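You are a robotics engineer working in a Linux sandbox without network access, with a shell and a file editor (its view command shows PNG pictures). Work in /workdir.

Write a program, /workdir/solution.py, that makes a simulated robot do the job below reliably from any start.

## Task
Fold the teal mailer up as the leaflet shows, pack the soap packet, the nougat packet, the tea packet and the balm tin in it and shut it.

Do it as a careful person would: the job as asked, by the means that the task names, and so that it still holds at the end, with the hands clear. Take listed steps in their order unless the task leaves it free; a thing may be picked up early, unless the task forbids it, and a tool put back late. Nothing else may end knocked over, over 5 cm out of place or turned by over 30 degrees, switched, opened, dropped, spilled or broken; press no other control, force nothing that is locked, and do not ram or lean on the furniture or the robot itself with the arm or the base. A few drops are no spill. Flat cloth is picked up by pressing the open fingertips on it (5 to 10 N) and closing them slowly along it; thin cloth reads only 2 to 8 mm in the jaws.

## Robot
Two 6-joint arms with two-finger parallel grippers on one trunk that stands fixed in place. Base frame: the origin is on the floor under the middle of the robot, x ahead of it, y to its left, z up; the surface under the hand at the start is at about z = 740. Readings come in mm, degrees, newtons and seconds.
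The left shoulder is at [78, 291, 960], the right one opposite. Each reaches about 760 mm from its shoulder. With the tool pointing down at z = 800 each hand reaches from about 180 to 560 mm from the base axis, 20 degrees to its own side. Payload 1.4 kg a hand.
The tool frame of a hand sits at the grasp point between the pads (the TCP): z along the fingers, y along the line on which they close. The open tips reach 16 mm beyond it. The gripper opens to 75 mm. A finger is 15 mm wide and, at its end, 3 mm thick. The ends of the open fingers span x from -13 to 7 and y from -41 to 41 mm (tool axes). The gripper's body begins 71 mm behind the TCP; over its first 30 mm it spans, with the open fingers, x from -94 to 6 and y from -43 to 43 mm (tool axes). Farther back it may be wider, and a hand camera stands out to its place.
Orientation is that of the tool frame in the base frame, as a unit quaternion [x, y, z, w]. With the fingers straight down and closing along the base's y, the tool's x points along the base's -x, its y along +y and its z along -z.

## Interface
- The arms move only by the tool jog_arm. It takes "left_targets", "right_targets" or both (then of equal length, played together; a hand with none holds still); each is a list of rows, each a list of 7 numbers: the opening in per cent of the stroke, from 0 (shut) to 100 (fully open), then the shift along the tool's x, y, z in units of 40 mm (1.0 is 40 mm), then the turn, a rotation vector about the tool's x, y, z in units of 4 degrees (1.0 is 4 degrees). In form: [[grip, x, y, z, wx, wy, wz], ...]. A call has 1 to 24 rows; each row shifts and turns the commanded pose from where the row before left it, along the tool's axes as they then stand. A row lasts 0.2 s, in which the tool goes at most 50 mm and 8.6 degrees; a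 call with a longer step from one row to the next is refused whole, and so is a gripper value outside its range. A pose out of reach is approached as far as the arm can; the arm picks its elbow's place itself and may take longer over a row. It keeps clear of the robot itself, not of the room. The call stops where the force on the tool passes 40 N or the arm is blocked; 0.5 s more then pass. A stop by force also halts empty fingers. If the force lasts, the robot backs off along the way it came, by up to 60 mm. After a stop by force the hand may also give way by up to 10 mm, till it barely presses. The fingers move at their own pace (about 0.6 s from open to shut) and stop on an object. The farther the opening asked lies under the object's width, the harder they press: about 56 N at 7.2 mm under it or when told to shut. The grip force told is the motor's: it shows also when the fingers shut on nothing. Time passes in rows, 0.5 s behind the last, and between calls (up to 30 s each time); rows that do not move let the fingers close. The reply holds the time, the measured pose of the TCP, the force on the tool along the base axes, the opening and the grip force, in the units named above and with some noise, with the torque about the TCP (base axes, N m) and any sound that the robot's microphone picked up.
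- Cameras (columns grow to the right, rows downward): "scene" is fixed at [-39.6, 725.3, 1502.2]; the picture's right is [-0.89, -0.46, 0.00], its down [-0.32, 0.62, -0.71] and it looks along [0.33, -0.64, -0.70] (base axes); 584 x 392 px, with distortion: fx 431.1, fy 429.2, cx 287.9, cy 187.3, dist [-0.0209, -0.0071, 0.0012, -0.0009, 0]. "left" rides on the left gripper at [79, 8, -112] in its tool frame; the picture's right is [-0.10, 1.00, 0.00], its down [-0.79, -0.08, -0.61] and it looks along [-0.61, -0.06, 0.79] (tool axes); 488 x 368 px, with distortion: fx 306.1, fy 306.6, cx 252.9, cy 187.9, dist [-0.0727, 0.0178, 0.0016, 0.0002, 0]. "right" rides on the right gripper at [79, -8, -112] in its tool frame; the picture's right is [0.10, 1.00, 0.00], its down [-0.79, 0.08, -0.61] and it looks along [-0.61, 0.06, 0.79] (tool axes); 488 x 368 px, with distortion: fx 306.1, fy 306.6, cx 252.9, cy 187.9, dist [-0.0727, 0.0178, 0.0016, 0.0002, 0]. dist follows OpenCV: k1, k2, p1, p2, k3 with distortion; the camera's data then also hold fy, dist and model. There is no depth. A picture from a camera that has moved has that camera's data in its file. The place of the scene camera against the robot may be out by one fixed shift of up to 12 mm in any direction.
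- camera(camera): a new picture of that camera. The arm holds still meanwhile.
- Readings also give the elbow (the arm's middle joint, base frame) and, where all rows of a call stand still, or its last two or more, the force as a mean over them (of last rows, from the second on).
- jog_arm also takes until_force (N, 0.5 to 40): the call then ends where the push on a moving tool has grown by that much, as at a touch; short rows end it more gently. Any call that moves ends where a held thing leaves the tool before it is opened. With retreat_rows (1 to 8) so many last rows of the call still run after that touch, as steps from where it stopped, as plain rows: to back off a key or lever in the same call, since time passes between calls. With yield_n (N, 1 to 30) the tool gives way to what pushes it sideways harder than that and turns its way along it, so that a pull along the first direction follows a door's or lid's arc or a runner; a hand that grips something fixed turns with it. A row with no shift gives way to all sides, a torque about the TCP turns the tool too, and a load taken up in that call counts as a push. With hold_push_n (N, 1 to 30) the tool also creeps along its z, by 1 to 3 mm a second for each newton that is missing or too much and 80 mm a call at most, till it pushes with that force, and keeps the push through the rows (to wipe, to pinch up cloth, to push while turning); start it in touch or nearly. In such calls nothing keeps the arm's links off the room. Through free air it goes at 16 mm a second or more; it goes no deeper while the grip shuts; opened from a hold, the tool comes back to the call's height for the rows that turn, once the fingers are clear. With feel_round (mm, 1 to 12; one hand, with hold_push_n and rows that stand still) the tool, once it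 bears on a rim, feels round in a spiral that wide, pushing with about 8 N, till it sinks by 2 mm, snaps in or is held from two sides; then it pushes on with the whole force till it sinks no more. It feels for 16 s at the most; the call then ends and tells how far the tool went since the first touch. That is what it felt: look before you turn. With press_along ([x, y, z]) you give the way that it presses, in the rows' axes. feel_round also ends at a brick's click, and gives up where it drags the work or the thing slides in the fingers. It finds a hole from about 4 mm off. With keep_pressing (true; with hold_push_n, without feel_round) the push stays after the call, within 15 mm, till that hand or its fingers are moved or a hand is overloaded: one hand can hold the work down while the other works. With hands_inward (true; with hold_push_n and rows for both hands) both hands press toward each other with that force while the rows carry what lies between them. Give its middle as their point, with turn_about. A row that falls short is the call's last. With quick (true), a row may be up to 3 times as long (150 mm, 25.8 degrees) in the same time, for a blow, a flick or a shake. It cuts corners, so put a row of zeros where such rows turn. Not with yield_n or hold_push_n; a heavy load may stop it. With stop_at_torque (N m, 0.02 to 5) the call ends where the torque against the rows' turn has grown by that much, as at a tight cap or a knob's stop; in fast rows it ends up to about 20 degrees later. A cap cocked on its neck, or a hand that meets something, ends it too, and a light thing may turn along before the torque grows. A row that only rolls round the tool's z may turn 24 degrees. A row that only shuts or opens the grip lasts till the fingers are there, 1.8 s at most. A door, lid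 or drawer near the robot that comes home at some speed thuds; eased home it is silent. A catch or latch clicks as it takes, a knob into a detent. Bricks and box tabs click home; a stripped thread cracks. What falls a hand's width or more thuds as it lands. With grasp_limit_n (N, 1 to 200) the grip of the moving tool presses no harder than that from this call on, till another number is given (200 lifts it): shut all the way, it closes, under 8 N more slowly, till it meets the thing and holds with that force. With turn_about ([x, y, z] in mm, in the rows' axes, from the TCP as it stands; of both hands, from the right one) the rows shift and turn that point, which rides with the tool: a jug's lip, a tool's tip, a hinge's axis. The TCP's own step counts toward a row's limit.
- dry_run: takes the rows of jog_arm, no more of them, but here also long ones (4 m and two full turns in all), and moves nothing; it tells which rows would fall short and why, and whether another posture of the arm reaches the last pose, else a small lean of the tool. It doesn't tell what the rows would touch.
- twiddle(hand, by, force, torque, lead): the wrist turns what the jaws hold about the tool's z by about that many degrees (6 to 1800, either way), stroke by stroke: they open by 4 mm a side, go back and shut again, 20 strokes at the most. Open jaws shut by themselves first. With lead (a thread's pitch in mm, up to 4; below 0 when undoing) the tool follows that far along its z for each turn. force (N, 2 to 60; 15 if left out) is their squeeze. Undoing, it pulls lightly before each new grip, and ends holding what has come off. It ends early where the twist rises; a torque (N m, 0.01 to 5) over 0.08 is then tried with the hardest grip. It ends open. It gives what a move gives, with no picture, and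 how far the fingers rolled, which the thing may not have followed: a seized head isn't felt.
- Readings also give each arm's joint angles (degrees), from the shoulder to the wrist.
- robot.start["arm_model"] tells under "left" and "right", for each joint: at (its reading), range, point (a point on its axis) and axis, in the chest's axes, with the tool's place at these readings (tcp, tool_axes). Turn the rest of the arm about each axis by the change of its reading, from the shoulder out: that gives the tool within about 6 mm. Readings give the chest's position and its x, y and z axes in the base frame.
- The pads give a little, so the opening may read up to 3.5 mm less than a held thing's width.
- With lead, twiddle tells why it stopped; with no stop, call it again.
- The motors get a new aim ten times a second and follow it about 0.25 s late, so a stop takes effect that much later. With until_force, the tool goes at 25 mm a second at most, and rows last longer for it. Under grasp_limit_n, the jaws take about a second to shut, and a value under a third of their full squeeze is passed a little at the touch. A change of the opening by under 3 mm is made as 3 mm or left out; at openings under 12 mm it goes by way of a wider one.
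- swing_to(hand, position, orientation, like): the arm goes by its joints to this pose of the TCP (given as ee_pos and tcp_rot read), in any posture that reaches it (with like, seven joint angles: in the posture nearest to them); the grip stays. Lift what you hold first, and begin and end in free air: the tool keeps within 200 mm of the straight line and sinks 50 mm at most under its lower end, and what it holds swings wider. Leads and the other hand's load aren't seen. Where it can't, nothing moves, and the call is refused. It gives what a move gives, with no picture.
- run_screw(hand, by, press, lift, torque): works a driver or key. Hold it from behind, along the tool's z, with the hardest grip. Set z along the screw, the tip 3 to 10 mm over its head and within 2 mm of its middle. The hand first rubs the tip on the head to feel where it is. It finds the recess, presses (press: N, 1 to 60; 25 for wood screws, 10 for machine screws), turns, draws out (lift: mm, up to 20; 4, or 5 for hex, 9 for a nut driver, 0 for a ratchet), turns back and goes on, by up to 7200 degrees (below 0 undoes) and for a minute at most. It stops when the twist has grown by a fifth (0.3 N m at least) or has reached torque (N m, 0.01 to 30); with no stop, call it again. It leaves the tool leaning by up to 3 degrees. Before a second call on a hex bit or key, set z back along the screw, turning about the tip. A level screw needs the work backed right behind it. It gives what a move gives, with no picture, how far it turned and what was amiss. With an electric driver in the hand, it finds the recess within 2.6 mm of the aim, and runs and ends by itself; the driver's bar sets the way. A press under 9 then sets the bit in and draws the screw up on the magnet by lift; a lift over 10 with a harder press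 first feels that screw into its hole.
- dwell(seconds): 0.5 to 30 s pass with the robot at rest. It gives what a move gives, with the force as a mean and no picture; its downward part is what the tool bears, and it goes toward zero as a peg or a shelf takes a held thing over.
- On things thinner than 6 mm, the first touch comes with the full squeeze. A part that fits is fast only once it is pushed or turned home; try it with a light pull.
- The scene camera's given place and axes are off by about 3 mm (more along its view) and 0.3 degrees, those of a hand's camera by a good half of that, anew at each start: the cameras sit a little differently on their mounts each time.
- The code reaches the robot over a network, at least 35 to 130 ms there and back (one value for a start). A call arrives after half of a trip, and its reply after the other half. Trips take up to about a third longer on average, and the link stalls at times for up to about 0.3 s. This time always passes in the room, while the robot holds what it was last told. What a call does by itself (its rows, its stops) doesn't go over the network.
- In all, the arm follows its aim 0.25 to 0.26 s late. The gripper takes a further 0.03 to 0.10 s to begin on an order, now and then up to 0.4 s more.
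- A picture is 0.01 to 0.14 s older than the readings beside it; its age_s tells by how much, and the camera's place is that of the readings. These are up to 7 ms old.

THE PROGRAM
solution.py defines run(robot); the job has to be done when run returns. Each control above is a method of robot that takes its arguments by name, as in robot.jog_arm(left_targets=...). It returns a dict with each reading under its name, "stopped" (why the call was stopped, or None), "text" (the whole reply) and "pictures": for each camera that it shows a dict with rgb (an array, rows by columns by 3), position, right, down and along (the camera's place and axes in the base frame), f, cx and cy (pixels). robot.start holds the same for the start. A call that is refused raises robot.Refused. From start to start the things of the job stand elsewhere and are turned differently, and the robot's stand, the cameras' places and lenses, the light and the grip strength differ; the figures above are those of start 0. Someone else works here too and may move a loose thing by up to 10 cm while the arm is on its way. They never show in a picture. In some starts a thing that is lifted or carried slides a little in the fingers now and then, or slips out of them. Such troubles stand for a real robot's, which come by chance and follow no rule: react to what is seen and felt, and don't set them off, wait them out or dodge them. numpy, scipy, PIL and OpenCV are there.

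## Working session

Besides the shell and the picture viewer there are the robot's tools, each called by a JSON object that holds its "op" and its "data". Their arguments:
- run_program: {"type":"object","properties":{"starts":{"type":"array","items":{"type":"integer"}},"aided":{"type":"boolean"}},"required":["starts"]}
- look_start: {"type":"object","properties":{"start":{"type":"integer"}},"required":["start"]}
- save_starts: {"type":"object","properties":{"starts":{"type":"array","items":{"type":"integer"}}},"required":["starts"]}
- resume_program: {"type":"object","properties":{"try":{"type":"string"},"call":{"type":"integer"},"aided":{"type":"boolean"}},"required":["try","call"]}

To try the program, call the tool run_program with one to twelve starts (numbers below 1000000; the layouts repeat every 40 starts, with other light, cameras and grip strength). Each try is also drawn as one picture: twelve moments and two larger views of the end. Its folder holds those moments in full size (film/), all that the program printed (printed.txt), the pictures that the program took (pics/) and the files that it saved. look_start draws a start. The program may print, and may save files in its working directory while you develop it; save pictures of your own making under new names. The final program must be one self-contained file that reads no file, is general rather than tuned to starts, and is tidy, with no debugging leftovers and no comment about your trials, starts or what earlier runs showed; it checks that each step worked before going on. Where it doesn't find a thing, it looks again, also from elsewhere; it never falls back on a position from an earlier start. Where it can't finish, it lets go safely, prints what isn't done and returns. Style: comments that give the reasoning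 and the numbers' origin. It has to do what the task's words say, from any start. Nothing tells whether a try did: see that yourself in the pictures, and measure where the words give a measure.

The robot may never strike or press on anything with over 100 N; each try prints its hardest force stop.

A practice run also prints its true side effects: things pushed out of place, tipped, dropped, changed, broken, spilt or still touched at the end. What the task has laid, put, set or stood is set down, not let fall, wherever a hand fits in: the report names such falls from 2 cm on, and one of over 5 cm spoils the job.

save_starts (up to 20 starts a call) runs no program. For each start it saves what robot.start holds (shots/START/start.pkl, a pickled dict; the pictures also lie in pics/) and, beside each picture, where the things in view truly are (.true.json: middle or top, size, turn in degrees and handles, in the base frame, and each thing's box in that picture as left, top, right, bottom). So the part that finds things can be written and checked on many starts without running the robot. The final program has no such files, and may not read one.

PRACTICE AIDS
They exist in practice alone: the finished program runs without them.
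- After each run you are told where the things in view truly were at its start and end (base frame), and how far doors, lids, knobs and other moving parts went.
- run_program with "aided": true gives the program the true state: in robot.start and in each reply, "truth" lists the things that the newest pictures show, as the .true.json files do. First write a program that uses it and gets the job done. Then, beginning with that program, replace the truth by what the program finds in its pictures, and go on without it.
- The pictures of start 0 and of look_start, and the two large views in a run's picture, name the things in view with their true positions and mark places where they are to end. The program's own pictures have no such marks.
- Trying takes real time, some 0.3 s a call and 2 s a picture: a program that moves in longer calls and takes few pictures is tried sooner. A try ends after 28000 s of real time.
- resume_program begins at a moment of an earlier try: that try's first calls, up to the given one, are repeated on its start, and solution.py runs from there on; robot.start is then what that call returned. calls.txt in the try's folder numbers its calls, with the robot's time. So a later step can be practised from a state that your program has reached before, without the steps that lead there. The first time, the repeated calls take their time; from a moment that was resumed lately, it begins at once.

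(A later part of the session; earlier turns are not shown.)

```bash
cd /workdir && cat src/ea_table.py; cat src/i_things.py
```

```text
# ------------------------------------------------- the table and the things

def cell_of(points):
    """The index of the map's cells under these points."""
    index = np.round((np.asarray(points, float)[..., :2] - GROUND[0, 0, :2]) / CELL).astype(int)
    return tuple(np.moveaxis(np.clip(index, 0, np.array(GROUND.shape[:2]) - 1), -1, 0))


def largest_part(mask):
    count, labels, stats, _ = cv2.connectedComponentsWithStats(mask.astype(np.uint8))
    return labels == 1 + np.argmax(stats[1:, cv2.CC_STAT_AREA]) if count > 1 else np.zeros(mask.shape, bool)


def convex(mask):
    filled = np.zeros(mask.shape, np.uint8)
    if mask.any():
        cv2.fillConvexPoly(filled, cv2.convexHull(cv2.findNonZero(mask.astype(np.uint8))), 1)
    return filled > 0


def best_rectangle(votes, middle):
    """The rectangle of the map round `middle` that gathers the most votes, and its turn against the robot."""
    def mask(x):
        near, far, right, left, yaw = x
        corners = [(-near, -right), (far, -right), (far, left), (-near, left)] @ rz(yaw)[:2, :2].T + middle[:2]
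        cells = np.round((corners - GROUND[0, 0, :2]) / CELL).astype(np.int32)
        return cv2.fillConvexPoly(np.zeros(votes.shape, np.uint8), cells[:, ::-1].copy(), 1) > 0

    def fit(yaw):
        x = np.array([80.0, 80, 400, 400, yaw])
        ranges = [np.arange(40, 500, 4)] * 2 + [np.arange(300, 900, 6)] * 2 + [yaw + np.arange(-12, 12, 0.5)]
        for _ in range(4):
            for i, values in enumerate(ranges):
                x[i] = max(values, key=lambda v: votes[mask(np.r_[x[:i], v, x[i + 1:]])].sum())
        return mask(x), x[4]

    return max((fit(yaw) for yaw in (0, 23, -23, 46, -46)), key=lambda found: votes[found[0]].sum())


# Tints, measured in the hands' pictures: of the leaflet's paper and of the four things.
WHITE, OLIVE, YELLOW, RED, PURPLE = np.array([(-0.22, 0.32), (-0.31, -0.2), (-0.04, -0.55), (0.58, 0.12), (0.12, 0.68)])


class Table:
    """Where the table's top is free to work on, and the colour of its wood in each hand's camera."""

    def __init__(self, views, middle):
        beside = (np.linalg.norm(GROUND - middle, axis=-1) < 380) & (GROUND[..., 0] > middle[0] - 80)
        self.chroma = {hand: np.median(np.concatenate(
            [v.sample(v.chroma, v.project(GROUND))[beside & (v.from_above(v.warm) > 0.99)]
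             for v in views if v.name == hand]), 0) for hand in HANDS}
        seen = sum(v.from_above(np.ones(v.clear.shape)) for v in views)

        def mostly(test, share):
            return sum(v.from_above(test(v)) for v in views) > np.maximum(0.5, share * seen)

        wood = mostly(lambda v: (np.linalg.norm(self.tint(v), axis=-1) < 0.12) & (v.bright > 40), 0.4)
        paper = mostly(lambda v: (np.linalg.norm(self.tint(v) - WHITE, axis=-1) < 0.15) & (v.bright > 130), 0.3)
        unknown = mostly(lambda v: v.teal, 0) | (seen < 0.5)
        self.top, self.yaw = best_rectangle(np.where(wood, 1.0, np.where(unknown, -0.05, -0.6)), middle)
        behind, aside, _ = np.moveaxis((GROUND - middle) @ rz(self.yaw), -1, 0)
        paper &= self.top & ~wood & (behind > 0) & (np.abs(aside) < 450)
        paper = cv2.morphologyEx(paper.astype(np.uint8), cv2.MORPH_OPEN, np.ones((2, 2)))
        self.leaflet = convex(largest_part(cv2.dilate(paper, np.ones((9, 9)))) & (paper > 0))
        self.to_edge = CELL * cv2.distanceTransform(np.pad(self.top, 1).astype(np.uint8), cv2.DIST_L2, 5)[1:-1, 1:-1]
        self.to_leaflet = CELL * cv2.distanceTransform((~self.leaflet).astype(np.uint8), cv2.DIST_L2, 5)
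        # The robot's shadow may hide the near edge, so things are sought a little beyond the top.
        self.about = (cv2.dilate(self.top.astype(np.uint8), np.ones((21, 5))) > 0) & ~self.leaflet
        # Straight ahead of the robot, the table is free between these two distances.
        ahead = np.abs(GROUND[0, :, 1]) < 150
        self.near = GROUND[self.top[:, ahead].argmax(0).max(), 0, 0]
        self.far = GROUND[..., 0][self.leaflet & ahead].min(initial=GROUND[..., 0][self.top].max())

    def passes(self, poses):
        """Whether a hand with a thing keeps half a packet's length off the leaflet, or as far as at either end."""
        room = [self.to_leaflet[cell_of(apply(p, [*HULL, (0, 0, TIP)]))].min() for p in poses]
        return min(room) > min(room[0], room[-1], 50) - 2 * CELL

    def tint(self, view):
        """Colours as they differ from the wood's, which takes out a camera's cast."""
        tint = view.chroma - self.chroma[view.name]
        # Overexposed yellow has its red clipped and would pass for olive, which is never so bright.
        tint[(view.bright > 235) & (tint @ unit(OLIVE + YELLOW) > 0.15)] = YELLOW
        return tint


class Thing:
    """One of the things to pack: an upright prism of one colour with print on it."""

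    failed_grips = 0    # in a row

    def __init__(self, name, size, tint, round_=False):
        self.name, self.size, self.tint, self.round = name, size, tint, round_
        half = np.array(size[:2]) / 2
        angles = np.arange(0, 360, 22.5)
        outline = half * (np.c_[cosd(angles), sind(angles)] if round_ else [(1, 1), (-1, 1), (-1, -1), (1, -1)])
        corners = np.array([(x, y, z * size[2]) for x, y in outline for z in (-0.5, 0.5)])
        # Its corners when it lies flat and, after a slip, stands on a side or an end, with the faces along y.
        postures = [corners @ rot.T for rot in (np.eye(3), rx(90), rx(90) @ rz(90))]
        self.postures = [p - UP * p[:, 2].min() for p in postures]
        self.place, self.on_edge = None, 0

    def turned_like(self, other):
        """Of the poses that look alike, the one nearest to another."""
        off = wrap(yaw_of(other) - yaw_of(self.place))
        return self.place @ pose(rot=rz(off if self.round else 180 * round(off / 180)))

    def distance(self, points):
        """How far points lie outside it, seen from above."""
        local = np.abs(apply(inv(self.place), points)[..., :2]) - np.array(self.size[:2]) / 2
        return np.linalg.norm(np.maximum(local, 0), axis=-1)

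    def colour(self, table, view, glare=0.0):
        """Pixels that are at least half way from the wood's colour to its own,
        also where glare has turned both white by this share."""
        tint, way = table.tint(view), unit(self.tint)
        tints = np.array([tint, (tint - glare * WHITE) / (1 - glare)])
        along, across = tints @ way, np.abs(tints @ (way[1], -way[0]))
        return ((along > 0.5 * np.linalg.norm(self.tint)) & (across < 0.03 + 0.35 * along)).any(0) & (view.bright > 25)

    def silhouette(self, table, view, near, glare):
        """The hull of its colour about a place; print inside it doesn't matter."""
        ring = [near + 62 * np.array([cosd(a), sind(a), 0]) + UP * z for a in range(0, 360, 30) for z in (0, 25)]
        own = self.colour(table, view, glare) & (view.cover([np.array(ring)]) & view.clear > 0)
        own = cv2.morphologyEx(own.astype(np.uint8), cv2.MORPH_OPEN, np.ones((2, 2)), anchor=(0, 0))
        own = np.roll(own, (1, 1), (0, 1))
        return convex(largest_part(cv2.dilate(own, np.ones((15, 15)))) & (own > 0))

    def spot(self, table, views, within, glare=0.0):
        """The cell of the table's map, among those `within`, where most of its colour is seen."""
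        votes = sum(v.from_above(self.colour(table, v, glare), self.size[2] / 2) for v in views).astype(np.float32)
        # Only a patch of about its size counts, not a wide area such as the floor beyond the edge.
        patches = cv2.GaussianBlur(votes, (0, 0), 4) - 2.5 * cv2.GaussianBlur(votes, (0, 0), 16)
        _, most, _, (column, row) = cv2.minMaxLoc(patches * within)
        return GROUND[row, column] if most > 0.05 else None

    def fit(self, table, view, within, glare, on_edge):
        """By what share its outline and its colour in a picture overlap at best, and its pose for that."""
        guess = self.spot(table, [view], within, glare)
        if guess is None:
            return 0.0, None
        hull = self.silhouette(table, view, guess, glare) & (view.clear > 0)
        fit = Silhouette([view], [hull * 2.0 - 1], lambda x: [apply(flat_pose(*x), self.postures[on_edge])])
        steps, yaws = ((1, 1, 0), (0,)) if self.round and not on_edge else ((1, 1, 1.5), (0, 45, 90, 135))
        starts = [fit.climb((*guess[:2], yaw), steps, (8, 4)) for yaw in yaws]
        x, _ = fit.climb(max(starts, key=lambda s: s[1])[0], steps, (2, 1, 0.4))
        cover = fit.covers(x)[0] & view.clear > 0
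        return (cover & hull).sum() / max((cover | hull).sum(), 400), flat_pose(*x)


def things_to_pack():
    return [Thing("soap packet", (58, 40, 22), OLIVE), Thing("nougat packet", (72, 30, 20), YELLOW),
            Thing("tea packet", (60, 44, 22), RED), Thing("balm tin", (45, 45, 22), PURPLE, round_=True)]
# ------------------------------------------------------- handling the things

# Poses from which each hand sees the middle of the table and its own side.
SURVEY = [(340, 300, 1040, -120, 12), (400, 300, 1000, -40, 25), (340, 420, 1040, 80, 12), (340, 300, 1000, 120, 12)]
# Poses from which it sees the strip beside its own foot, which a table that stands askew reaches into.
FLANK = [(160, 540, 1000, 175), (-80, 580, 1000, 40)]
# Where each thing goes (box frame, long side along x): x, y when lowered, y when let go, the thing's
# tilt, and the hand's heading and pitch. Either tilt or pitch keeps the wrist's motor, which sticks
# out by 90 mm, off the standing lid. The front row leaves 17 mm for the tuck.
SLOTS = {"nougat packet": (36, 27, 35, 28, 0, 18), "soap packet": (-36, 22, 30, 0, 90, 46),
         "balm tin": (-40, -17, -15, 0, 90, 28), "tea packet": (36, -12, -10, 0, 90, 28)}
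ASIDE = 440.0       # the hands sweep the table to 370 mm on either side of the mailer
SQUEEZE = 7.0       # newtons: ten times what the light packets need, and too little to dent them


def grasp_pose(heading, pitch, roll=0.0, opening=0.0):
    """The tool's pose in a thing's frame, with the pads' ends at its middle and no tip on the table."""
    rot = rz(heading) @ rx(roll) @ hand_down(0, pitch, 0)
    return pose(UP * (13 + opening / 2 * abs(sind(roll))) - rot @ (0, 0, TIP - 7), rot)


def approach(target):
    """The poses on the way to a grasp. From the first, back along the fingers, the camera sees the whole thing."""
    return [shifted(target @ pose((0, 0, -50)), UP * 35), shifted(target, UP * 40), target]


class Packer(Closer):
    """Finds the things, clears them off the work place and packs them."""

    def __init__(self, rig):
        super().__init__(rig)
        self.things = things_to_pack()
        self.table = None
        self.source = None      # the hand that last picked a thing up, and its pose then

    def look_round(self):
        """Pictures of the whole table from above, the middle and both sides."""
        rig, views = self.rig, []
        sides = {h: rig.arms[h].side for h in HANDS}
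        for x, y, z, heading, lean in SURVEY:
            rig.travel({h: pose((x, y * s, z), hand_down(heading * s, lean)) for h, s in sides.items()},
                       {h: STROKE for h in HANDS})
            views += [rig.look(h) for h in HANDS]
        self.park(*HANDS)
        return views

    def look_beside(self):
        """Pictures of whatever part of the table lies beside the robot."""
        rig, views = self.rig, []
        for hand in HANDS:
            side = rig.arms[hand].side
            if self.table.top[cell_of((80, 540 * side))]:
                for x, y, z, heading in FLANK:
                    rig.travel({hand: pose((x, y * side, z), hand_down(heading * side))}, {hand: STROKE})
                    views.append(rig.look(hand))
                self.park(hand)
        return views

    def spot_things(self, views, things, glare=0.0):
        """Place things roughly, by their colours."""
        for thing in things:
            spot = thing.spot(self.table, views, self.table.about, glare)
            thing.place = None if spot is None else pose(spot)
            note('spot', thing.name, None if spot is None else spot[:2])

    def is_free(self, hand, poses):
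        """Whether the hand can take these poses, clear of the leaflet and with its camera clear of the plate."""
        return (all(self.table.to_leaflet[cell_of(apply(p, HULL))].min() > 12 for p in poses)
                and all(np.linalg.norm(off_plate(apply(p, CAMERA))) > 30 for p in poses)
                and self.rig.ease(hand, poses) > 3)

    def spots(self, hand):
        """Places on a hand's side that are well on the table and off the blank, the handiest first."""
        side = self.rig.arms[hand].side
        spots = np.array([(x, y * side, TABLE) for x in range(-120, 600, 15) for y in range(380, 720, 15)])
        spots = spots[(self.table.to_edge[cell_of(spots)] > 55) & (self.table.to_leaflet[cell_of(spots)] > 110)
                      & (np.linalg.norm(spots - apply(self.box, (0, 55, 0)), axis=1) > 290)]
        return sorted(spots, key=lambda s: abs(s[0] - 380) + 4 * abs(abs(s[1]) - 470) + 400 * (abs(s[1]) < ASIDE))

    def hand_for(self, thing):
        """The hand on a thing's side, unless the table doesn't reach out on that side."""
        hand = LEFT if thing.place[1, 3] > 0 else RIGHT
        return hand if self.spots(hand) else other(hand)

    def refind(self, thing, hand):
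        """Update a thing's pose from the hand's present view of where it was last seen."""
        view = self.rig.look(hand)
        ALL.append((thing.name, view))
        near = np.linalg.norm(GROUND - thing.place[:3, 3], axis=-1) < 150
        fits = []
        for on_edge in range(3):
            # A thing in full view overlaps by 0.9 or more. Standing on edge is rare, so it has to fit clearly better.
            if all(fit[0] < 0.88 for fit in fits):
                for glare in (0, 0.4, 0.6):
                    overlap, place = thing.fit(self.table, view, near & self.table.about, glare, on_edge)
                    fits.append((overlap - 0.08 * bool(on_edge), place, on_edge))
        overlap, place, on_edge = max(fits, key=lambda fit: fit[0])
        note('  see', thing.name, *miss(self, thing, place), round(overlap, 2), on_edge or '')
        if overlap > 0.7:
            thing.place, thing.on_edge = place, on_edge
        return overlap > 0.7

    def sight(self, thing):
        """Take a close look at a thing, after a new search of the table if it isn't where it was."""
        rig = self.rig
        for attempt in range(3):
            if attempt or thing.place is None:
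                self.spot_things(self.look_round() + self.look_beside(), [thing], 0.4 * (attempt > 1))
            if thing.place is None:
                continue
            hand, target = self.hand_for(thing), thing.place[:3, 3]
            out = bearing(target - rig.arms[hand].points[0])
            # Along this line in the tool's frame a thing shows midway between the fingers and the picture's edge.
< truncated lines 267-289 >
...ing.on_edge:
                raise Trouble(f"the {thing.name} doesn't lie where it did")
            thing.place = thing.turned_like(before)
            distance, angle = apart(before, thing.place)
            if distance < 15 and angle < 15:
                break
        target = thing.place @ grasp
        rig.move(hand, shifted(target, UP * 40), shifted(target, UP * 26), pace=20, opening=opening)
        rig.settle(hand, shifted(target, UP * 26), most=15)
        rig.move(hand, shifted(rig.aim[hand], UP * -26), pace=8)
        rig.settle(hand, target, most=10)
        rig.play({hand: [rig.aim[hand]] * 8}, {hand: 0}, grasp_limit_n=SQUEEZE)
        held = inv(thing.place) @ rig.where(hand)
        note('  grip', width, rig.gap(hand), rig.reading[hand + '_grasp_force'], (held[:3, 3] - grasp[:3, 3]))
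        if not -6 < rig.gap(hand) - width < 14:
            raise Trouble(f"the jaws missed the {thing.name}")
        rig.carrying, self.source = True, (hand, rig.aim[hand])
        self.lift(hand, shifted(rig.aim[hand], UP * 40), width=width)
        thing.failed_grips = 0
        # Across the jaws the thing has been drawn to their middle.
        return held @ pose((0, (inv(held) @ (0, 0, 13, 1))[1], 0))

    def lift(self, hand, *waypoints, width, pace=15.0):
        """Move a held thing, and check that it is still there."""
        if not self.rig.move(hand, *waypoints, pace=pace) or self.rig.gap(hand) < width - 6:
            raise Trouble("a thing slipped from the jaws")

    def release(self, hand, opening):
        """Let go of a thing that lies on the table, and leave by the way of the approach."""
        rig = self.rig
        rig.carrying = False
        back, above, here = approach(rig.aim[hand])
        rig.play({hand: [here] * 4}, {hand: min(opening, STROKE)})
        rig.move(hand, above, pace=10)
        rig.move(hand, back, pace=25, grasp_limit_n=200)

    def packing_grasp(self, thing, hand, place):
        """The grasp that its slot calls for, and the thing's pose for which it is in reach, if any."""
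        heading, pitch = SLOTS[thing.name][4:]
        grasp = grasp_pose(heading or 90 - 90 * self.rig.arms[hand].side, pitch)
        out = bearing(place[:3, 3] - self.rig.arms[hand].points[0])
        places = [place @ pose(rot=rz(a)) for a in range(0, 360, 20 if thing.round else 180)]
        places.sort(key=lambda p: abs(wrap(yaw_of(p @ grasp) + 180 - out)))
        return grasp, next((p for p in places if self.can_grasp(hand, p, grasp)), None)

    def depot(self, thing, hand):
        """A free place beside the work, where the thing lies ready for its packing grasp."""
        heading, pitch = SLOTS[thing.name][4:]
        others = [t.place[:3, 3] for t in self.things if t is not thing and t.place is not None]
        for spot in self.spots(hand):
            out = bearing(spot - self.rig.arms[hand].points[0])
            place = pose(spot, rz(out - heading))
            # It may come to lie somewhat askew, or nearer to the robot.
            outcomes = [place @ pose(rot=rz(-20)), place @ pose(rot=rz(20)), shifted(place, -20 * level(out))]
            if (all(np.linalg.norm(spot - o) > 105 for o in others)
                    and all(self.can_grasp(hand, p, grasp_pose(heading, pitch)) for p in outcomes)):
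                return place
        raise Trouble(f"there is no room for the {thing.name}")

    def clearing_grasps(self, thing, hand, depot):
        """The ways to grip a thing and lay it on its depot, the plainest first."""
        others = [t for t in self.things if t is not thing and t.place is not None]
        # Out at the rim of the reach the hand has to lean, or to come in askew and let the jaws turn the thing.
        headings = range(0, 360, 30) if thing.round else range(0, 360, 90 if thing.size[0] < 62 else 180)
        twists = [(0, roll) for roll in (0, 10, -10)] + [(skew, 0) for skew in (15, -15, 30, -30) if not thing.round]
        options = product(headings, (15, 30, 42, 0, -20, 50), twists)
        for heading, pitch, (skew, roll) in sorted(options, key=lambda o: (
                12 * (o[0] % 180 == 90 and not thing.round) + 0.3 * abs(o[1] - 15) + abs(o[2][0]) + 2 * abs(o[2][1]))):
            width = thing.size[0 if heading % 180 else 1]
            spanned = (width + 15 * abs(sind(skew))) / cosd(skew)
            opening = min(STROKE, spanned + 30)
            grasp = grasp_pose(heading + skew, pitch, roll, opening)
            tips = apply(thing.place @ grasp, [(0, s * (opening / 2 + 5), TIP) for s in (-1, 1)])
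            if (spanned > STROKE - 10 or any(t.distance(tips).min() < 8 for t in others)
                    or not self.can_grasp(hand, thing.place, grasp)):
                continue
            goals = [depot @ pose(rot=rz(a - skew)) for a in range(0, 360, 30 if thing.round else 180)]
            goals.sort(key=lambda g: abs(wrap(yaw_of(g @ grasp) - yaw_of(thing.place @ grasp))))
            goal = next((g for g in goals if self.can_grasp(hand, g, grasp)), None)
            if goal is not None and self.rig.allows(hand, approach(thing.place @ grasp) + [thing.place @ grasp]):
                note('aside', thing.name, heading, skew, pitch, roll, 'to', depot[:2, 3])
                yield grasp, width, opening, goal

    def stroke(self, thing, hand, ways, profile, force):
        """Draw the shut fingertips through points (along, up) from a thing's place, bearing down with a force,
        in the first of these directions that is in reach. Gives that direction."""
        rig = self.rig
        out = bearing(thing.place[:3, 3] - rig.arms[hand].points[0])
        for way, lean, aside in product(ways, (0, 15, 30, 42, -15, -30), (0, 35, -35, 70, -70, 105, -105)):
            rot = hand_down(out + aside, lean, out)
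            points = np.array([thing.place[:3, 3] + way * along + UP * up for along, up in profile])
            poses = [pose(p - rot @ (0, 0, TIP), rot) for p in points]
            checked = [shifted(poses[0], UP * 60), poses[0], poses[-1], shifted(poses[-1], UP * 60)]
            # The fingers' slanted backs would ride over a standing thing.
            if ((not thing.on_edge or rot[:, 0] @ way > -0.3 and rot[:, 2] @ way > -0.1)
                    and all(t is thing or t.place is None or t.distance(points).min() > 30 for t in self.things)
                    and rig.ease(hand, checked) > 6 and self.is_free(hand, checked[2:]) and rig.allows(hand, checked)):
                break
        else:
            raise Trouble(f"the {thing.name} is out of reach")
        note('stroke', thing.name, round(bearing(way)), lean, aside)
        rig.travel({hand: checked[0]}, {hand: 0})
        rig.move(hand, shifted(poses[0], UP * 12), pace=20)
        rig.settle(hand, shifted(poses[0], UP * 12), most=12)
        poses = [shifted(p, rig.aim[hand][:3, 3] - poses[0][:3, 3] - UP * 12) for p in poses]
        rig.play({hand: rig.steps(rig.aim[hand], poses[:1], 3) + poses + poses[-1:]},
                 pushes={hand: [0 * UP] * 4 + [-force * UP, force * (0.4 * way - UP)]})
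        note('  slid', rig.where(hand)[:3, 3] - poses[-1][:3, 3], rig.force(hand))
        self.rise(hand, 60)
        return way

    def slide_clear(self, thing, hand):
        """Draw a thing that the jaws can't get round, by a light touch on its top,
        toward the ring round the shoulder that is easiest to reach."""
        out = thing.place[:3, 3] - self.rig.arms[hand].points[0]
        wish = bearing(out) + 180 if np.linalg.norm(out[:2]) > 430 else bearing(off_plate(thing.place[:3, 3]))
        way = self.stroke(thing, hand, [level(wish + veer) for veer in (0, 25, -25, 50, -50)],
                          [(along, thing.size[2] - 2) for along in range(0, 82, 8)], 4)
        thing.place = shifted(thing.place, way * 75)

    def lay_flat(self, thing, hand):
        """Tip a thing that stands on edge onto a face, away from the table's edge if that can be done.
        The finger rises as it pushes, as the face does, or its friction would make the thing slide."""
        ways = sorted((thing.place[:3, 1], -thing.place[:3, 1]),
                      key=lambda way: -self.table.to_edge[cell_of(thing.place[:3, 3] + 60 * way)])
        middle = thing.postures[thing.on_edge][:, 2].mean()
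        way = self.stroke(thing, hand, ways, [(d - 16, max(middle + 0.6 * d, 10)) for d in range(-24, 41, 4)], 0)
        thing.place = shifted(thing.place, way * 30)

    def set_aside(self, thing):
        """Lay a thing on a depot; after two grips that failed, or if none can be had, slide it instead."""
        rig, hand = self.rig, self.hand_for(thing)
        if thing.on_edge:
            return self.lay_flat(thing, hand)
        depot = self.depot(thing, hand)
        if thing.round:
            thing.place = pose(thing.place[:3, 3])
        choice = next(self.clearing_grasps(thing, hand, depot), None) if thing.failed_grips < 2 else None
        if choice is None:
            thing.failed_grips = 0
            return self.slide_clear(thing, hand)
        grasp, width, opening, goal = choice
        held = self.pick(thing, hand, grasp, width, opening)
        rig.travel({hand: shifted(goal @ held, UP * 40)})
        thing.place = depot
        self.lift(hand, shifted(goal @ held, UP * 12), goal @ held, width=width, pace=8)
        rig.settle(hand, goal @ held, most=10)
        self.release(hand, width + 25)

    def is_aside(self, thing):
        """Whether a thing lies clear of the folding, and so that it can be packed from there."""
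        return (abs(thing.place[1, 3]) > ASIDE - 15 and not thing.on_edge
                and self.packing_grasp(thing, self.hand_for(thing), thing.place)[1] is not None)

    def clear_table(self):
        """Map the table and move the things off its middle, the outer ones first to make room."""
        views, middle = self.look_round(), apply(self.box, (0, 55, 0))
        self.table = Table(views, middle)
        if more := self.look_beside():
            views += more
            self.table = Table(views, middle)
        self.rig.table = self.table
        keep('survey', dict(V=[slim(v) for v in views], B=self.box))
        self.spot_things(views, self.things)
        for thing in sorted(self.things, key=lambda t: 0 if t.place is None else -abs(t.place[1, 3])):
            def cleared():
                self.sight(thing)
                return self.is_aside(thing)

            self.persist(f"the {thing.name} is still in the way", lambda: self.set_aside(thing), cleared, tries=8)
            self.park(self.hand_for(thing))

    def persist(self, complaint, step, done, look=lambda: None, tries=5):
        """Repeat a step until a check shows that it has worked."""
        for _ in range(tries):
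            try:
                if done():
                    return
                step()
            except Trouble as trouble:
                note('TROUBLE', trouble)
                self.withdraw()
            look()
        if not done():
            raise Trouble(complaint)

    def put_back(self, hand, source):
        """Set a thing that is still in the jaws down where it was picked up."""
        rig = self.rig
        if rig.gap(hand) > 20 and rig.reading[hand + "_grasp_force"] > 2:
            if apart(rig.aim[hand], self.box)[0] < 170:
                rig.move(hand, shifted(rig.aim[hand], UP * (source[2, 3] + 85 - rig.aim[hand][2, 3])), pace=15)
            rig.travel({hand: shifted(source, UP * 40)})
            rig.move(hand, source, pace=8)

    def withdraw(self):
        """Let go and get both hands up and out of the way."""
        rig = self.rig
        if rig.carrying:
            with suppress(Trouble):
                self.put_back(*self.source)
        rig.carrying = False
        for hand in HANDS:
            if rig.reading[hand + "_grasp_force"] > 2:
                rig.loosen(hand)
            for by in (UP * 90, rig.aim[hand][:3, 2] * -90, (40, 0, 80), (-40, 0, 80)):
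                with suppress(Trouble):
                    if rig.aim[hand][2, 3] > 900 or rig.move(hand, shifted(rig.aim[hand], by), pace=20):
                        break
        for hand in HANDS * 2:
            with suppress(Trouble):
                self.park(hand)

    def pack(self, thing):
        """Set a thing down in its slot; one that doesn't lie ready for that is laid ready first."""
        rig = self.rig
        self.sight(thing)
        hand = self.hand_for(thing)
        grasp, place = self.packing_grasp(thing, hand, thing.place)
        if place is None or thing.on_edge or thing.failed_grips >= 2:
            return self.set_aside(thing)
        thing.place = place
        x, lowered, last, tilt, heading, _ = SLOTS[thing.name]
        width = thing.size[0 if heading else 1]
        self.stow(other(hand))
        held = self.pick(thing, hand, grasp, width, min(STROKE, width + 30))

        def over(y, z, aside=0):
            point = x - aside * rig.arms[hand].side, y, CARD + z + width / 2 * sind(tilt)
            return self.box @ pose(point, rx(tilt)) @ held

        # It stays low, where a slip does no harm, until it has to rise over the wall; up there
        # the hand keeps to the front, away from the lid.
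        beside, front = 165 + x * rig.arms[hand].side, lowered - 22
        rig.travel({hand: over(front - 15, 40, beside + 15)})
        thing.place = self.box @ pose((x, last, 0))
        self.lift(hand, over(front, 80, beside), over(front, 80), over(lowered, 66), over(lowered, 45),
                  width=width, pace=20)
        rig.settle(hand, over(lowered, 45), most=12)
        self.lift(hand, shifted(rig.aim[hand], UP * -43), width=width, pace=8)
        rig.move(hand, shifted(rig.aim[hand], self.way(hand, (0, last - lowered, 0))), pace=4)
        rig.settle(hand, over(last, 0), most=8)
        note('  laid', (rig.where(hand)[:3, 3] - over(last, 0)[:3, 3]).round(1), rig.gap(hand))
        rig.carrying = False
        rig.play({hand: [rig.aim[hand]] * 4}, {hand: width + 7})
        rig.move(hand, shifted(rig.aim[hand], UP * 30), pace=8)
        rig.move(hand, over(lowered, 66), over(front - 10, 95), over(front - 30, 120, beside),
                 pace=25, grasp_limit_n=200)

    def look_inside(self):
        """Which things lie in the tray."""
        rig = self.rig
        self.stow(RIGHT)
        rig.travel({LEFT: gaze(apply(self.box, (-50, -50, 200)), apply(self.box, (0, 0, 25)))}, {LEFT: STROKE})
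        view = rig.look(LEFT)
        ALL.append(('inside', view))
        floor = np.array([(x, y, 25) for x in (-88, 88) for y in (-52, 52)])
        inside = view.cover([apply(self.box, floor)]) & view.clear > 0
        counts = [int((t.colour(self.table, view, 0.4) & inside).sum()) for t in self.things]
        note('inside', counts)
        # From here a square millimetre of a top fills 0.7 pixels; print covers up to 60 % of it.
        return {t.name for t, count in zip(self.things, counts) if count > 0.16 * t.size[0] * t.size[1]}
```

```bash
cd /workdir && sed -n 95,135p src/i_things.py; cat src/b_arm.py
```

```text
                    overlap, place = thing.fit(self.table, view, near & self.table.about, glare, on_edge)
                    fits.append((overlap - 0.08 * bool(on_edge), place, on_edge))
        overlap, place, on_edge = max(fits, key=lambda fit: fit[0])
        note('  see', thing.name, *miss(self, thing, place), round(overlap, 2), on_edge or '')
        if overlap > 0.7:
            thing.place, thing.on_edge = place, on_edge
        return overlap > 0.7

    def sight(self, thing):
        """Take a close look at a thing, after a new search of the table if it isn't where it was."""
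        rig = self.rig
        for attempt in range(3):
            if attempt or thing.place is None:
                self.spot_things(self.look_round() + self.look_beside(), [thing], 0.4 * (attempt > 1))
            if thing.place is None:
                continue
            hand, target = self.hand_for(thing), thing.place[:3, 3]
            out = bearing(target - rig.arms[hand].points[0])
            # Along this line in the tool's frame a thing shows midway between the fingers and the picture's edge.
            poses = (pose(target, hand_down(out + aside, lean, out)) @ pose((0.31 * back, 0, -140 - back))
                     for back, lean, aside in product((0, 60, 120), (0, 20, 40, -20, -35), (0, 60, -60, 100, -100)))
            above = next((p for p in poses if self.is_free(hand, [p])), None)
            if above is not None:
                rig.travel({hand: above}, {hand: STROKE})
                if self.refind(thing, hand):
                    return
        raise Trouble(f"the {thing.name} isn't to be seen")

    def can_grasp(self, hand, place, grasp):
        """Whether a grasp can be had, even if a closer look shows the thing 8 mm farther off."""
        poses, out = approach(place @ grasp), level(bearing(place[:3, 3] - self.rig.arms[hand].points[0]))
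        return self.is_free(hand, poses) and self.rig.ease(hand, [shifted(p, 8 * out) for p in poses]) > 1

    def pick(self, thing, hand, grasp, width, opening):
        """Look once more from right above, since things may be moved, then grip and lift.
        Gives the tool's pose in the frame of the thing as it is held."""
        rig = self.rig
        thing.failed_grips += 1
        for _ in range(3):
            before = thing.place
            rig.travel({hand: approach(before @ grasp)[0]}, {hand: STROKE})
# -------------------------------------------------------------------- arms

JOINTS = [0, 1, 3, 4, 5, 6]     # the third of the seven listed joints is a fixed dummy
TIP = 16.0                      # the fingertips reach this far beyond the TCP
STROKE = 75.0
# Degrees by which each joint yields per N m of gravity load without its motor
# noticing, and rough link masses (kg) for that load; both fitted to camera measurements.
SAG = np.array([0.0, 0.06, 0.12, 0.7, 0.5, 0.0])
MASSES = (1.2, 1.0, 0.45, 0.4, 0.9)
# The motors hold their aim like springs (N m per radian, from force against lag).
STIFFNESS = np.array([80.0, 80.0, 80.0, 11.0, 10.0, 10.0])
FLEX = 0.6                      # mm a newton by which links and gears give unseen by the motors
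# Corners of the gripper's body and the hand camera (tool frame).
HULL = np.array([(x, y, z) for x in (-94, 6) for y in (-43, 43) for z in (-71, -101)] + [(95, 0, -112)]
                + [(-44 + x, y, -170) for x, y in ((34, 0), (-34, 0), (0, 34), (0, -34))], float)
# The robot's own collision check, as dry_run shows it: balls on the hand (x, y, z, radius) keep out of the
# plate that carries the arms (its front, side and top) and out of each arm's foot (its radius and top).
BALLS = np.array([(x, y * side, z, radius) for side in (-1, 1) for x, y, z, radius in (
    (-78, 28, -84, 23), (-10, 39, -53, 39), (91, 13, -119, 17), (-8, 34, -6, 31), (-80, 47, -60, 30),
    (-44, 0, -170, 34))], float)
PLATE, FOOT = np.array([150.0, 422.0, 851.0]), np.array([48.0, 985.0])


def off_plate(points):
    """The vectors (x, y) to points from the nearest places on that plate."""
    return points[..., :2] - np.clip(points[..., :2], (-np.inf, -PLATE[1]), PLATE[:2])


def jog_rows(poses, opening):
    """The rows that lead from each commanded pose to the next, in the robot's units."""
    steps = [inv(a) @ b for a, b in zip(poses, poses[1:])]
    grip = float(np.clip(100 * opening / STROKE, 0, 100))
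    return [[grip, *(s[:3, 3] / 40).tolist(), *(rotvec(s[:3, :3]) / 4).tolist()] for s in steps]


class Arm:
    """Kinematics of one arm, with the joint offsets that put its readings right."""

    def __init__(self, start, hand):
        model = start["arm_model"][hand]
        chest = np.array(start["chest position"], float)
        self.hand = hand
        self.side = 1 if hand == LEFT else -1
        self.rest = np.array(model["at"], float)[JOINTS]
        self.low, self.high = np.array(model["range"], float)[JOINTS].T
        self.least = np.maximum(self.low, (-360, -360, 24, -360, -360, -360))   # the elbow is straight at 14
        self.points = np.array(model["point"], float)[JOINTS] + chest
        self.axes = np.array([unit(a) for a in np.array(model["axis"])[JOINTS]])
        tool = Rotation.from_matrix(np.array(model["tool_axes"]).T).as_matrix()
        self.tool = pose(np.array(model["tcp"]) + chest, tool)
        self.offsets = np.zeros(6)
        self.mount = np.eye(4)      # error of the camera's seat on the hand

    def chain(self, q):
        """Tool pose, and a point and the axis of each joint, at joint angles q."""
        rot, shift = np.eye(3), np.zeros(3)
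        points, axes = np.empty((6, 3)), np.empty((6, 3))
        for i in range(6):
            points[i], axes[i] = rot @ self.points[i] + shift, rot @ self.axes[i]
            rot = rot @ turn(self.axes[i], q[i] - self.rest[i])
            shift = points[i] - rot @ self.points[i]
        return pose(shift, rot) @ self.tool, points, axes

    def forward(self, q):
        return self.chain(q)[0]

    def solve(self, target, q):
        """Joint angles nearest to q for a tool pose, and the miss in mm (1 degree counts 3.5 mm)."""
        q = np.array(q, float)
        for _ in range(40):
            tool, points, axes = self.chain(q)
            spin = np.radians(rotvec(target[:3, :3] @ tool[:3, :3].T))
            miss = np.r_[target[:3, 3] - tool[:3, 3], 200 * spin]
            if np.linalg.norm(miss) < 0.05:
                break
            jac = np.vstack([np.cross(axes, tool[:3, 3] - points).T, 200 * axes.T])
            step = np.degrees(np.linalg.solve(jac.T @ jac + 25 * np.eye(6), jac.T @ miss))
            q = np.clip(q + step * min(1, 20 / np.abs(step).max()), self.low, self.high)
        return q, np.linalg.norm(miss)

    def sag(self, q):
        """Degrees by which the joints yield to the arm's own weight."""
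        tool, points, axes = self.chain(q)
        centres = [(points[1] + points[2]) / 2, (points[2] + points[3]) / 2, points[3], points[4],
                   apply(tool, (-40, 0, -110))]
        torque = np.zeros(6)
        for centre, mass, carried_by in zip(centres, MASSES, (2, 3, 3, 4, 6)):
            moment = np.cross(centre - points[:carried_by], (0, 0, -9.81e-3 * mass))
            torque[:carried_by] += (moment * axes[:carried_by]).sum(1)
        return SAG * torque

    def error(self, q):
        """The rigid motion that takes the pose read at q to the true one."""
        return self.forward(q + self.offsets + self.sag(q)) @ inv(self.forward(q))

    def give(self, q, push):
        """Degrees by which the joints lag their aim while the tool exerts `push`: a force in the
        base frame, at the fingertips or at the place along the jaws' line that a fourth number gives."""
        tool, points, axes = self.chain(q)
        at = apply(tool, (0, push[3] if len(push) > 3 else 0, TIP))
        torque = np.cross(axes, at - points) @ push[:3] / 1000
        return np.degrees(torque / STIFFNESS)

    def yielding(self, q, way, jaw=0.0):
        """By how much (mm, base frame) the fingertip lags its aim for each newton that it pushes this way."""
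        tip = (0, jaw, TIP)
        return apply(self.forward(q + self.give(q, (*way, jaw))), tip) - apply(self.forward(q), tip) + FLEX * way

    def command_for(self, target, q, push=None):
        """The pose to ask for so that the tool truly comes to `target` and pushes there with the
        force `push`; the joint angles asked; the miss."""
        bias = self.offsets + self.sag(q)
        true_q, miss = self.solve(target, q + bias)
        q = true_q - self.offsets - self.sag(true_q - bias)
        if push is not None:
            q = q + self.give(q, push)
        asked = np.clip(q, self.least + 0.5, self.high - 0.5)
        return self.forward(asked), asked, miss + 2 * np.abs(asked - q).sum()

    def posture(self, target):
        """Joint angles for a true pose, whatever the arm's present ones; None if out of reach."""
        bearing = np.degrees(np.arctan2(target[1, 3] - self.points[0, 1], target[0, 3] - self.points[0, 0]))
        for roll in (0, -80, 80):
            _, q, miss = self.command_for(target, np.array([-bearing, 40, 85, 45, 90, roll]))
            if miss < 0.5:
                return q
        return None

    def clearance(self, command):
        """How far (mm) the hand is from the robot's body."""
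        x, y, z = apply(command, BALLS[:, :3]).T
        radius = np.hypot(x - self.points[0, 0], y - self.points[0, 1])
        beyond = (np.c_[x, np.abs(y), z] - PLATE, np.c_[radius, z] - FOOT)
        return min((np.linalg.norm(np.maximum(b, 0), axis=1) - BALLS[:, 3]).min() for b in beyond)

    def margin(self, q):
        """Degrees left to the nearest joint limit."""
        return min((q - self.least).min(), (self.high - q).min())


class Rig:
    """The robot's controls in terms of true tool poses."""

    carrying = False    # whether a hand holds one of the things
    clicks = 0          # how many have been heard so far
    stop = ""           # why the last move was stopped
    table = None        # its map, once it has been surveyed

    def __init__(self, robot):
        self.robot = robot
        self.reading = robot.start
        self.arms = {h: Arm(robot.start, h) for h in HANDS}
        self.command = {h: self.read_pose(h) for h in HANDS}
        self.opening = {h: self.reading[h + "_opening"] for h in HANDS}
        self.aim = {h: self.where(h) for h in HANDS}

    def read_pose(self, hand):
        rot = Rotation.from_quat(self.reading[hand + "_tcp_rot"]).as_matrix()
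        return pose(self.reading[hand + "_ee_pos"], rot)

    def joints(self, hand):
        return np.array(self.reading[hand + "_joint angles"], float)[JOINTS]

    def where(self, hand):
        """The tool's true pose."""
        return self.arms[hand].error(self.joints(hand)) @ self.read_pose(hand)

    def force(self, hand):
        return np.array(self.reading[hand + "_force"], float)

    def gap(self, hand):
        return self.reading[hand + "_opening"]

    @staticmethod
    def steps(first, waypoints, pace=40.0, spin=7.5):
        """One pose a row along straight legs; a row may take 50 mm and 8.6 degrees at the most."""
        rows = []
        for point in waypoints:
            distance, angle = apart(first, point)
            count = max(1, int(np.ceil(max(distance / pace, angle / spin) - 1e-6)))
            rows += [blend(first, point, (i + 1) / count) for i in range(count)]
            first = point
        return rows

    def trace(self, hand, rows, q=None, pushes=None, room=8.0, slack=0.5):
        """Commands and joint angles for true poses, or None where the arm would miss
        one by more than `slack` or have less than `room` to the robot's body."""
        arm = self.arms[hand]
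        q = self.joints(hand) if q is None else q
        commands, angles = [], []
        for i, row in enumerate(rows):
            command, q, miss = arm.command_for(row, q, None if pushes is None else pushes[min(i, len(pushes) - 1)])
            if miss > slack or arm.clearance(command) < room:
                return None
            commands.append(command)
            angles.append(q)
        return commands, angles

    def play(self, paths, openings=None, pushes=None, **options):
        """Run true poses, one a row, for one hand or both. False if the call was stopped."""
        count = max(len(p) for p in paths.values())
        plan = {}
        for hand, path in paths.items():
            path = list(path) + [path[-1]] * (count - len(path))
            # Paths are checked strictly when they are chosen; here a near miss is better than giving up.
            traced = self.trace(hand, path, pushes=(pushes or {}).get(hand), room=-6, slack=7)
            if traced is None:
                raise Trouble(f"the {hand} arm can't reach where it has to go")
            gaps = list(np.atleast_1d((openings or {}).get(hand, self.opening[hand])))
            plan[hand] = list(zip(path, traced[0], gaps + [gaps[-1]] * (count - len(gaps))))
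        done = 0
        while done < count:
            rows, ends, command = {hand: [] for hand in plan}, [], dict(self.command)
            for i in range(done, count):
                # A change of push moves the command too, which can make a row longer than allowed.
                parts = max(len(self.steps(command[h], [plan[h][i][1]], 49, 8.4)) for h in plan)
                if len(ends) + parts > 24:
                    break
                ends += [i] * parts
                for hand in plan:
                    marks = [blend(command[hand], plan[hand][i][1], k / parts) for k in range(parts + 1)]
                    rows[hand] += jog_rows(marks, plan[hand][i][2])
                    command[hand] = marks[-1]
            try:
                self.reading = self.robot.jog_arm(**{h + "_targets": r for h, r in rows.items()}, **options)
            except self.robot.Refused as refusal:
                raise Trouble(f"a move was refused: {refusal}") from None
            self.clicks += sum(line.count("click") for line in self.reading["text"].splitlines() if "heard" in line)
            done = ends[-1] + 1
            for hand in plan:
                self.aim[hand], self.command[hand], self.opening[hand] = plan[hand][done - 1]
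            self.stop = why = self.reading["stopped"] or ""
            if why or "out of reach" in self.reading["text"]:
                # A springy flap that touches both fingers and gives way counts as a lost hold.
                row = re.search(r"row (\d+)", why)
                harmless = "left the tool" in why and not self.carrying
                # A stop sets the commands of both hands back to poses that aren't told.
                for hand in sorted(HANDS, key=lambda h: h in plan):
                    if hand in plan or not harmless:
                        self.command[hand], self.aim[hand] = self.read_pose(hand), self.where(hand)
                    self.restate(hand)
                if not harmless:
                    return False
                if row:
                    done = max(ends[min(int(row[1]), len(ends)) - 1], ends[0] + (ends[0] < count - 1))
        return True

    def restate(self, hand):
        """Rows only tell changes; swing_to is the one control that sets a command outright."""
        command = self.command[hand]
        with suppress(self.robot.Refused):
            self.reading = self.robot.swing_to(hand=hand, position=command[:3, 3].tolist(),
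                                               orientation=Rotation.from_matrix(command[:3, :3]).as_quat().tolist(),
                                               like=list(self.reading[hand + "_joint angles"]))

    def move(self, hand, *waypoints, pace=40.0, spin=7.5, opening=None, **options):
        """Go straight through waypoints at so many mm and degrees a row."""
        rows = self.steps(self.aim[hand], waypoints, pace, spin)
        return self.play({hand: rows}, None if opening is None else {hand: opening}, **options)

    def ease(self, hand, waypoints, pushes=None):
        """The least joint margin along these poses; -1 if the arm can't take them all."""
        q = self.arms[hand].posture(waypoints[0])
        traced = None if q is None else self.trace(hand, waypoints, q, pushes)
        return -1 if traced is None else min(self.arms[hand].margin(q) for q in traced[1])

    def route(self, hand, goal):
        """Rows to a pose in free air. The position goes straight, but the turn follows the joints,
        since the shortest turn may lie beyond the wrist's range."""
        arm, start = self.arms[hand], self.aim[hand]
        first, last = self.joints(hand), arm.posture(goal)
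        if last is None:
            raise Trouble(f"the {hand} arm can't reach where it has to go")
        count = int(max(np.abs(last - first).max() / 6.5, apart(start, goal)[0] / 36, apart(start, goal)[1] / 6.5)) + 1
        shares = np.arange(1, count + 1) / count
        swung = [arm.error(q) @ arm.forward(q) for q in first + shares[:, None] * (last - first)]
        straight = [pose(blend(start, goal, s)[:3, 3], t[:3, :3]) for s, t in zip(shares, swung)]
        swung = [shifted(t, (0, 0, max(0, s[2, 3] - t[2, 3]))) for s, t in zip(straight, swung)]
        # Close to the robot's body the way has to bow out.
        rooms, bows = [3], [(0, 0, 0), (30, 0, 0), (60, 0, 0)]
        if self.carrying:
            # Between the plate's corner and the leaflet it may have to bow sideways or up as well.
            # BALLS may be out by a centimetre, so a way with more room than that comes first.
            rooms.insert(0, 15)
            bows += [(out, out * arm.side, up) for up in (0, 40, 80, 120) for out in (0, 25, 50, 75, -40, -80)]
        for room, bow, rows in product(rooms, np.array(bows), (straight, swung)):
            rows = [shifted(row, bow * min(1, 2 * sind(180 * s))) for s, row in zip(shares, rows)]
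            if (not self.carrying or self.table.passes([start, *rows])) and self.trace(hand, rows, room=room):
                return rows
        return swung

    def allows(self, hand, poses):
        """Whether the robot's own check, which knows the shape of its body, lets a hand travel
        to the first of these poses and go on through the others."""
        traced = self.trace(hand, self.route(hand, poses[0]) + poses[1:], room=0)
        if traced is None:
            return False
        commands = traced[0][::-1][::len(traced[0]) // 24 + 1][::-1]
        with suppress(self.robot.Refused):
            rows = jog_rows([self.command[hand], *commands], STROKE)
            return "fall short" not in self.robot.dry_run(**{hand + "_targets": rows})["text"]
        return False

    def travel(self, goals, openings=None):
        """Go to poses in free air. A row that falls a little short, close to the robot's body, does no harm."""
        for _ in range(3):
            if self.play({h: self.route(h, goal) for h, goal in goals.items()}, openings):
                return
            if self.stop:
                break
        raise Trouble("an arm was stopped on its way")

    def settle(self, hand, target, rounds=2, most=25.0):
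        """Make up for the lag that friction and load leave between the aim and the hand."""
        for _ in range(rounds):
            lag = apply(target, (0, 0, TIP)) - apply(self.where(hand), (0, 0, TIP))
            lead = self.aim[hand][:3, 3] + lag - target[:3, 3]
            if np.linalg.norm(lag) < 1.2 or np.linalg.norm(lead) > most:
                break
            self.play({hand: [shifted(self.aim[hand], lag)] * 2})

    def drive(self, hand, marks, force, most, jaw=0.0):
        """Go through close (pose, direction) marks against a flap that resists along those directions.
        The arm gives 2 to 11 mm a newton, so each step is led by the force that the last lag showed.
        Gives the last push, and the share of the marks that were reached."""
        arm, tip = self.arms[hand], (0, jaw, TIP)
        for reached, (mark, way) in enumerate(list(marks) + [marks[-1]]):
            for _ in range(5):
                push, target = force * way, shifted(mark, way * force * FLEX)
                if not self.play({hand: self.steps(self.aim[hand], [target], 12)}, pushes={hand: [(*push, jaw)]}):
                    raise Trouble("a flap is stuck")
                soft = arm.yielding(self.joints(hand), way, jaw)
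                lag = apply(target, tip) - apply(self.where(hand), tip)
                if DEBUG: note('d%.1f' % force, *lag.round().astype(int), end=' ')
                force = float(np.clip(force + lag @ soft / (soft @ soft + 2), 0, most))
                if lag @ way < 6:
                    break
            else:
                break
        return push, reached / len(marks)

    def track(self, hand, marks, most=45.0):
        """Go through close (pose, opening) marks under a load whose direction isn't known:
        the lag that is left at each mark is added to the lead of the next aim."""
        lead = np.zeros(3)
        for mark, opening in marks:
            for _ in range(4):
                # Should the flap slip away, the hand must not strike the table.
                lead[2] = max(lead[2], TABLE - 6 - apply(mark, (0, 0, TIP))[2])
                rows = self.steps(self.aim[hand], [shifted(mark, lead)], 8, 4)
                if not self.play({hand: rows}, {hand: np.linspace(self.opening[hand], opening, len(rows) + 1)[1:]}):
                    raise Trouble("a flap is stuck")
                lag = apply(mark, (0, 0, TIP)) - apply(self.where(hand), (0, 0, TIP))
                if DEBUG: note('t', *lag.round().astype(int), end=' ')
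                lead = lead + 0.9 * lag
                lead *= most / max(most, np.linalg.norm(lead))
                if np.linalg.norm(lag) < 4.5:
                    break
            if DEBUG: note('lead', lead.round())

    def back_off(self, hand, waypoints, push, pace=15.0):
        """Leave a loaded pose, dropping the push over the first rows."""
        rows = self.steps(self.aim[hand], waypoints, pace)
        self.play({hand: rows}, pushes={hand: [push * share for share in (0.75, 0.5, 0.25, 0)]})

    def loosen(self, hand):
        """Open the jaws by 20 mm wherever the hand is."""
        self.opening[hand] = min(self.gap(hand) + 20, STROKE)
        with suppress(self.robot.Refused):
            rows = jog_rows([self.command[hand]] * 5, self.opening[hand])
            self.reading = self.robot.jog_arm(**{hand + "_targets": rows}, grasp_limit_n=200)

    def grip(self, hand, opening, **options):
        return self.play({hand: [self.aim[hand]]}, {hand: opening}, **options)

    def picture(self, camera):
        """A new view; that of a hand is placed by the calibration."""
        view = View(self.robot.camera(camera=camera)["pictures"][camera], camera)
        if camera in HANDS:
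            view.q, view.tool = self.joints(camera), self.read_pose(camera)
            view.seat = inv(view.tool) @ view.place
            view.place = self.where(camera) @ view.seat @ self.arms[camera].mount
            view.hide(self.where(camera), self.gap(camera))
        return view

    def look(self, hand):
        """A hand's picture once the arm has come to rest, as a picture is older than the readings."""
        self.reading = self.robot.dwell(seconds=0.5)
        return self.picture(hand)
```

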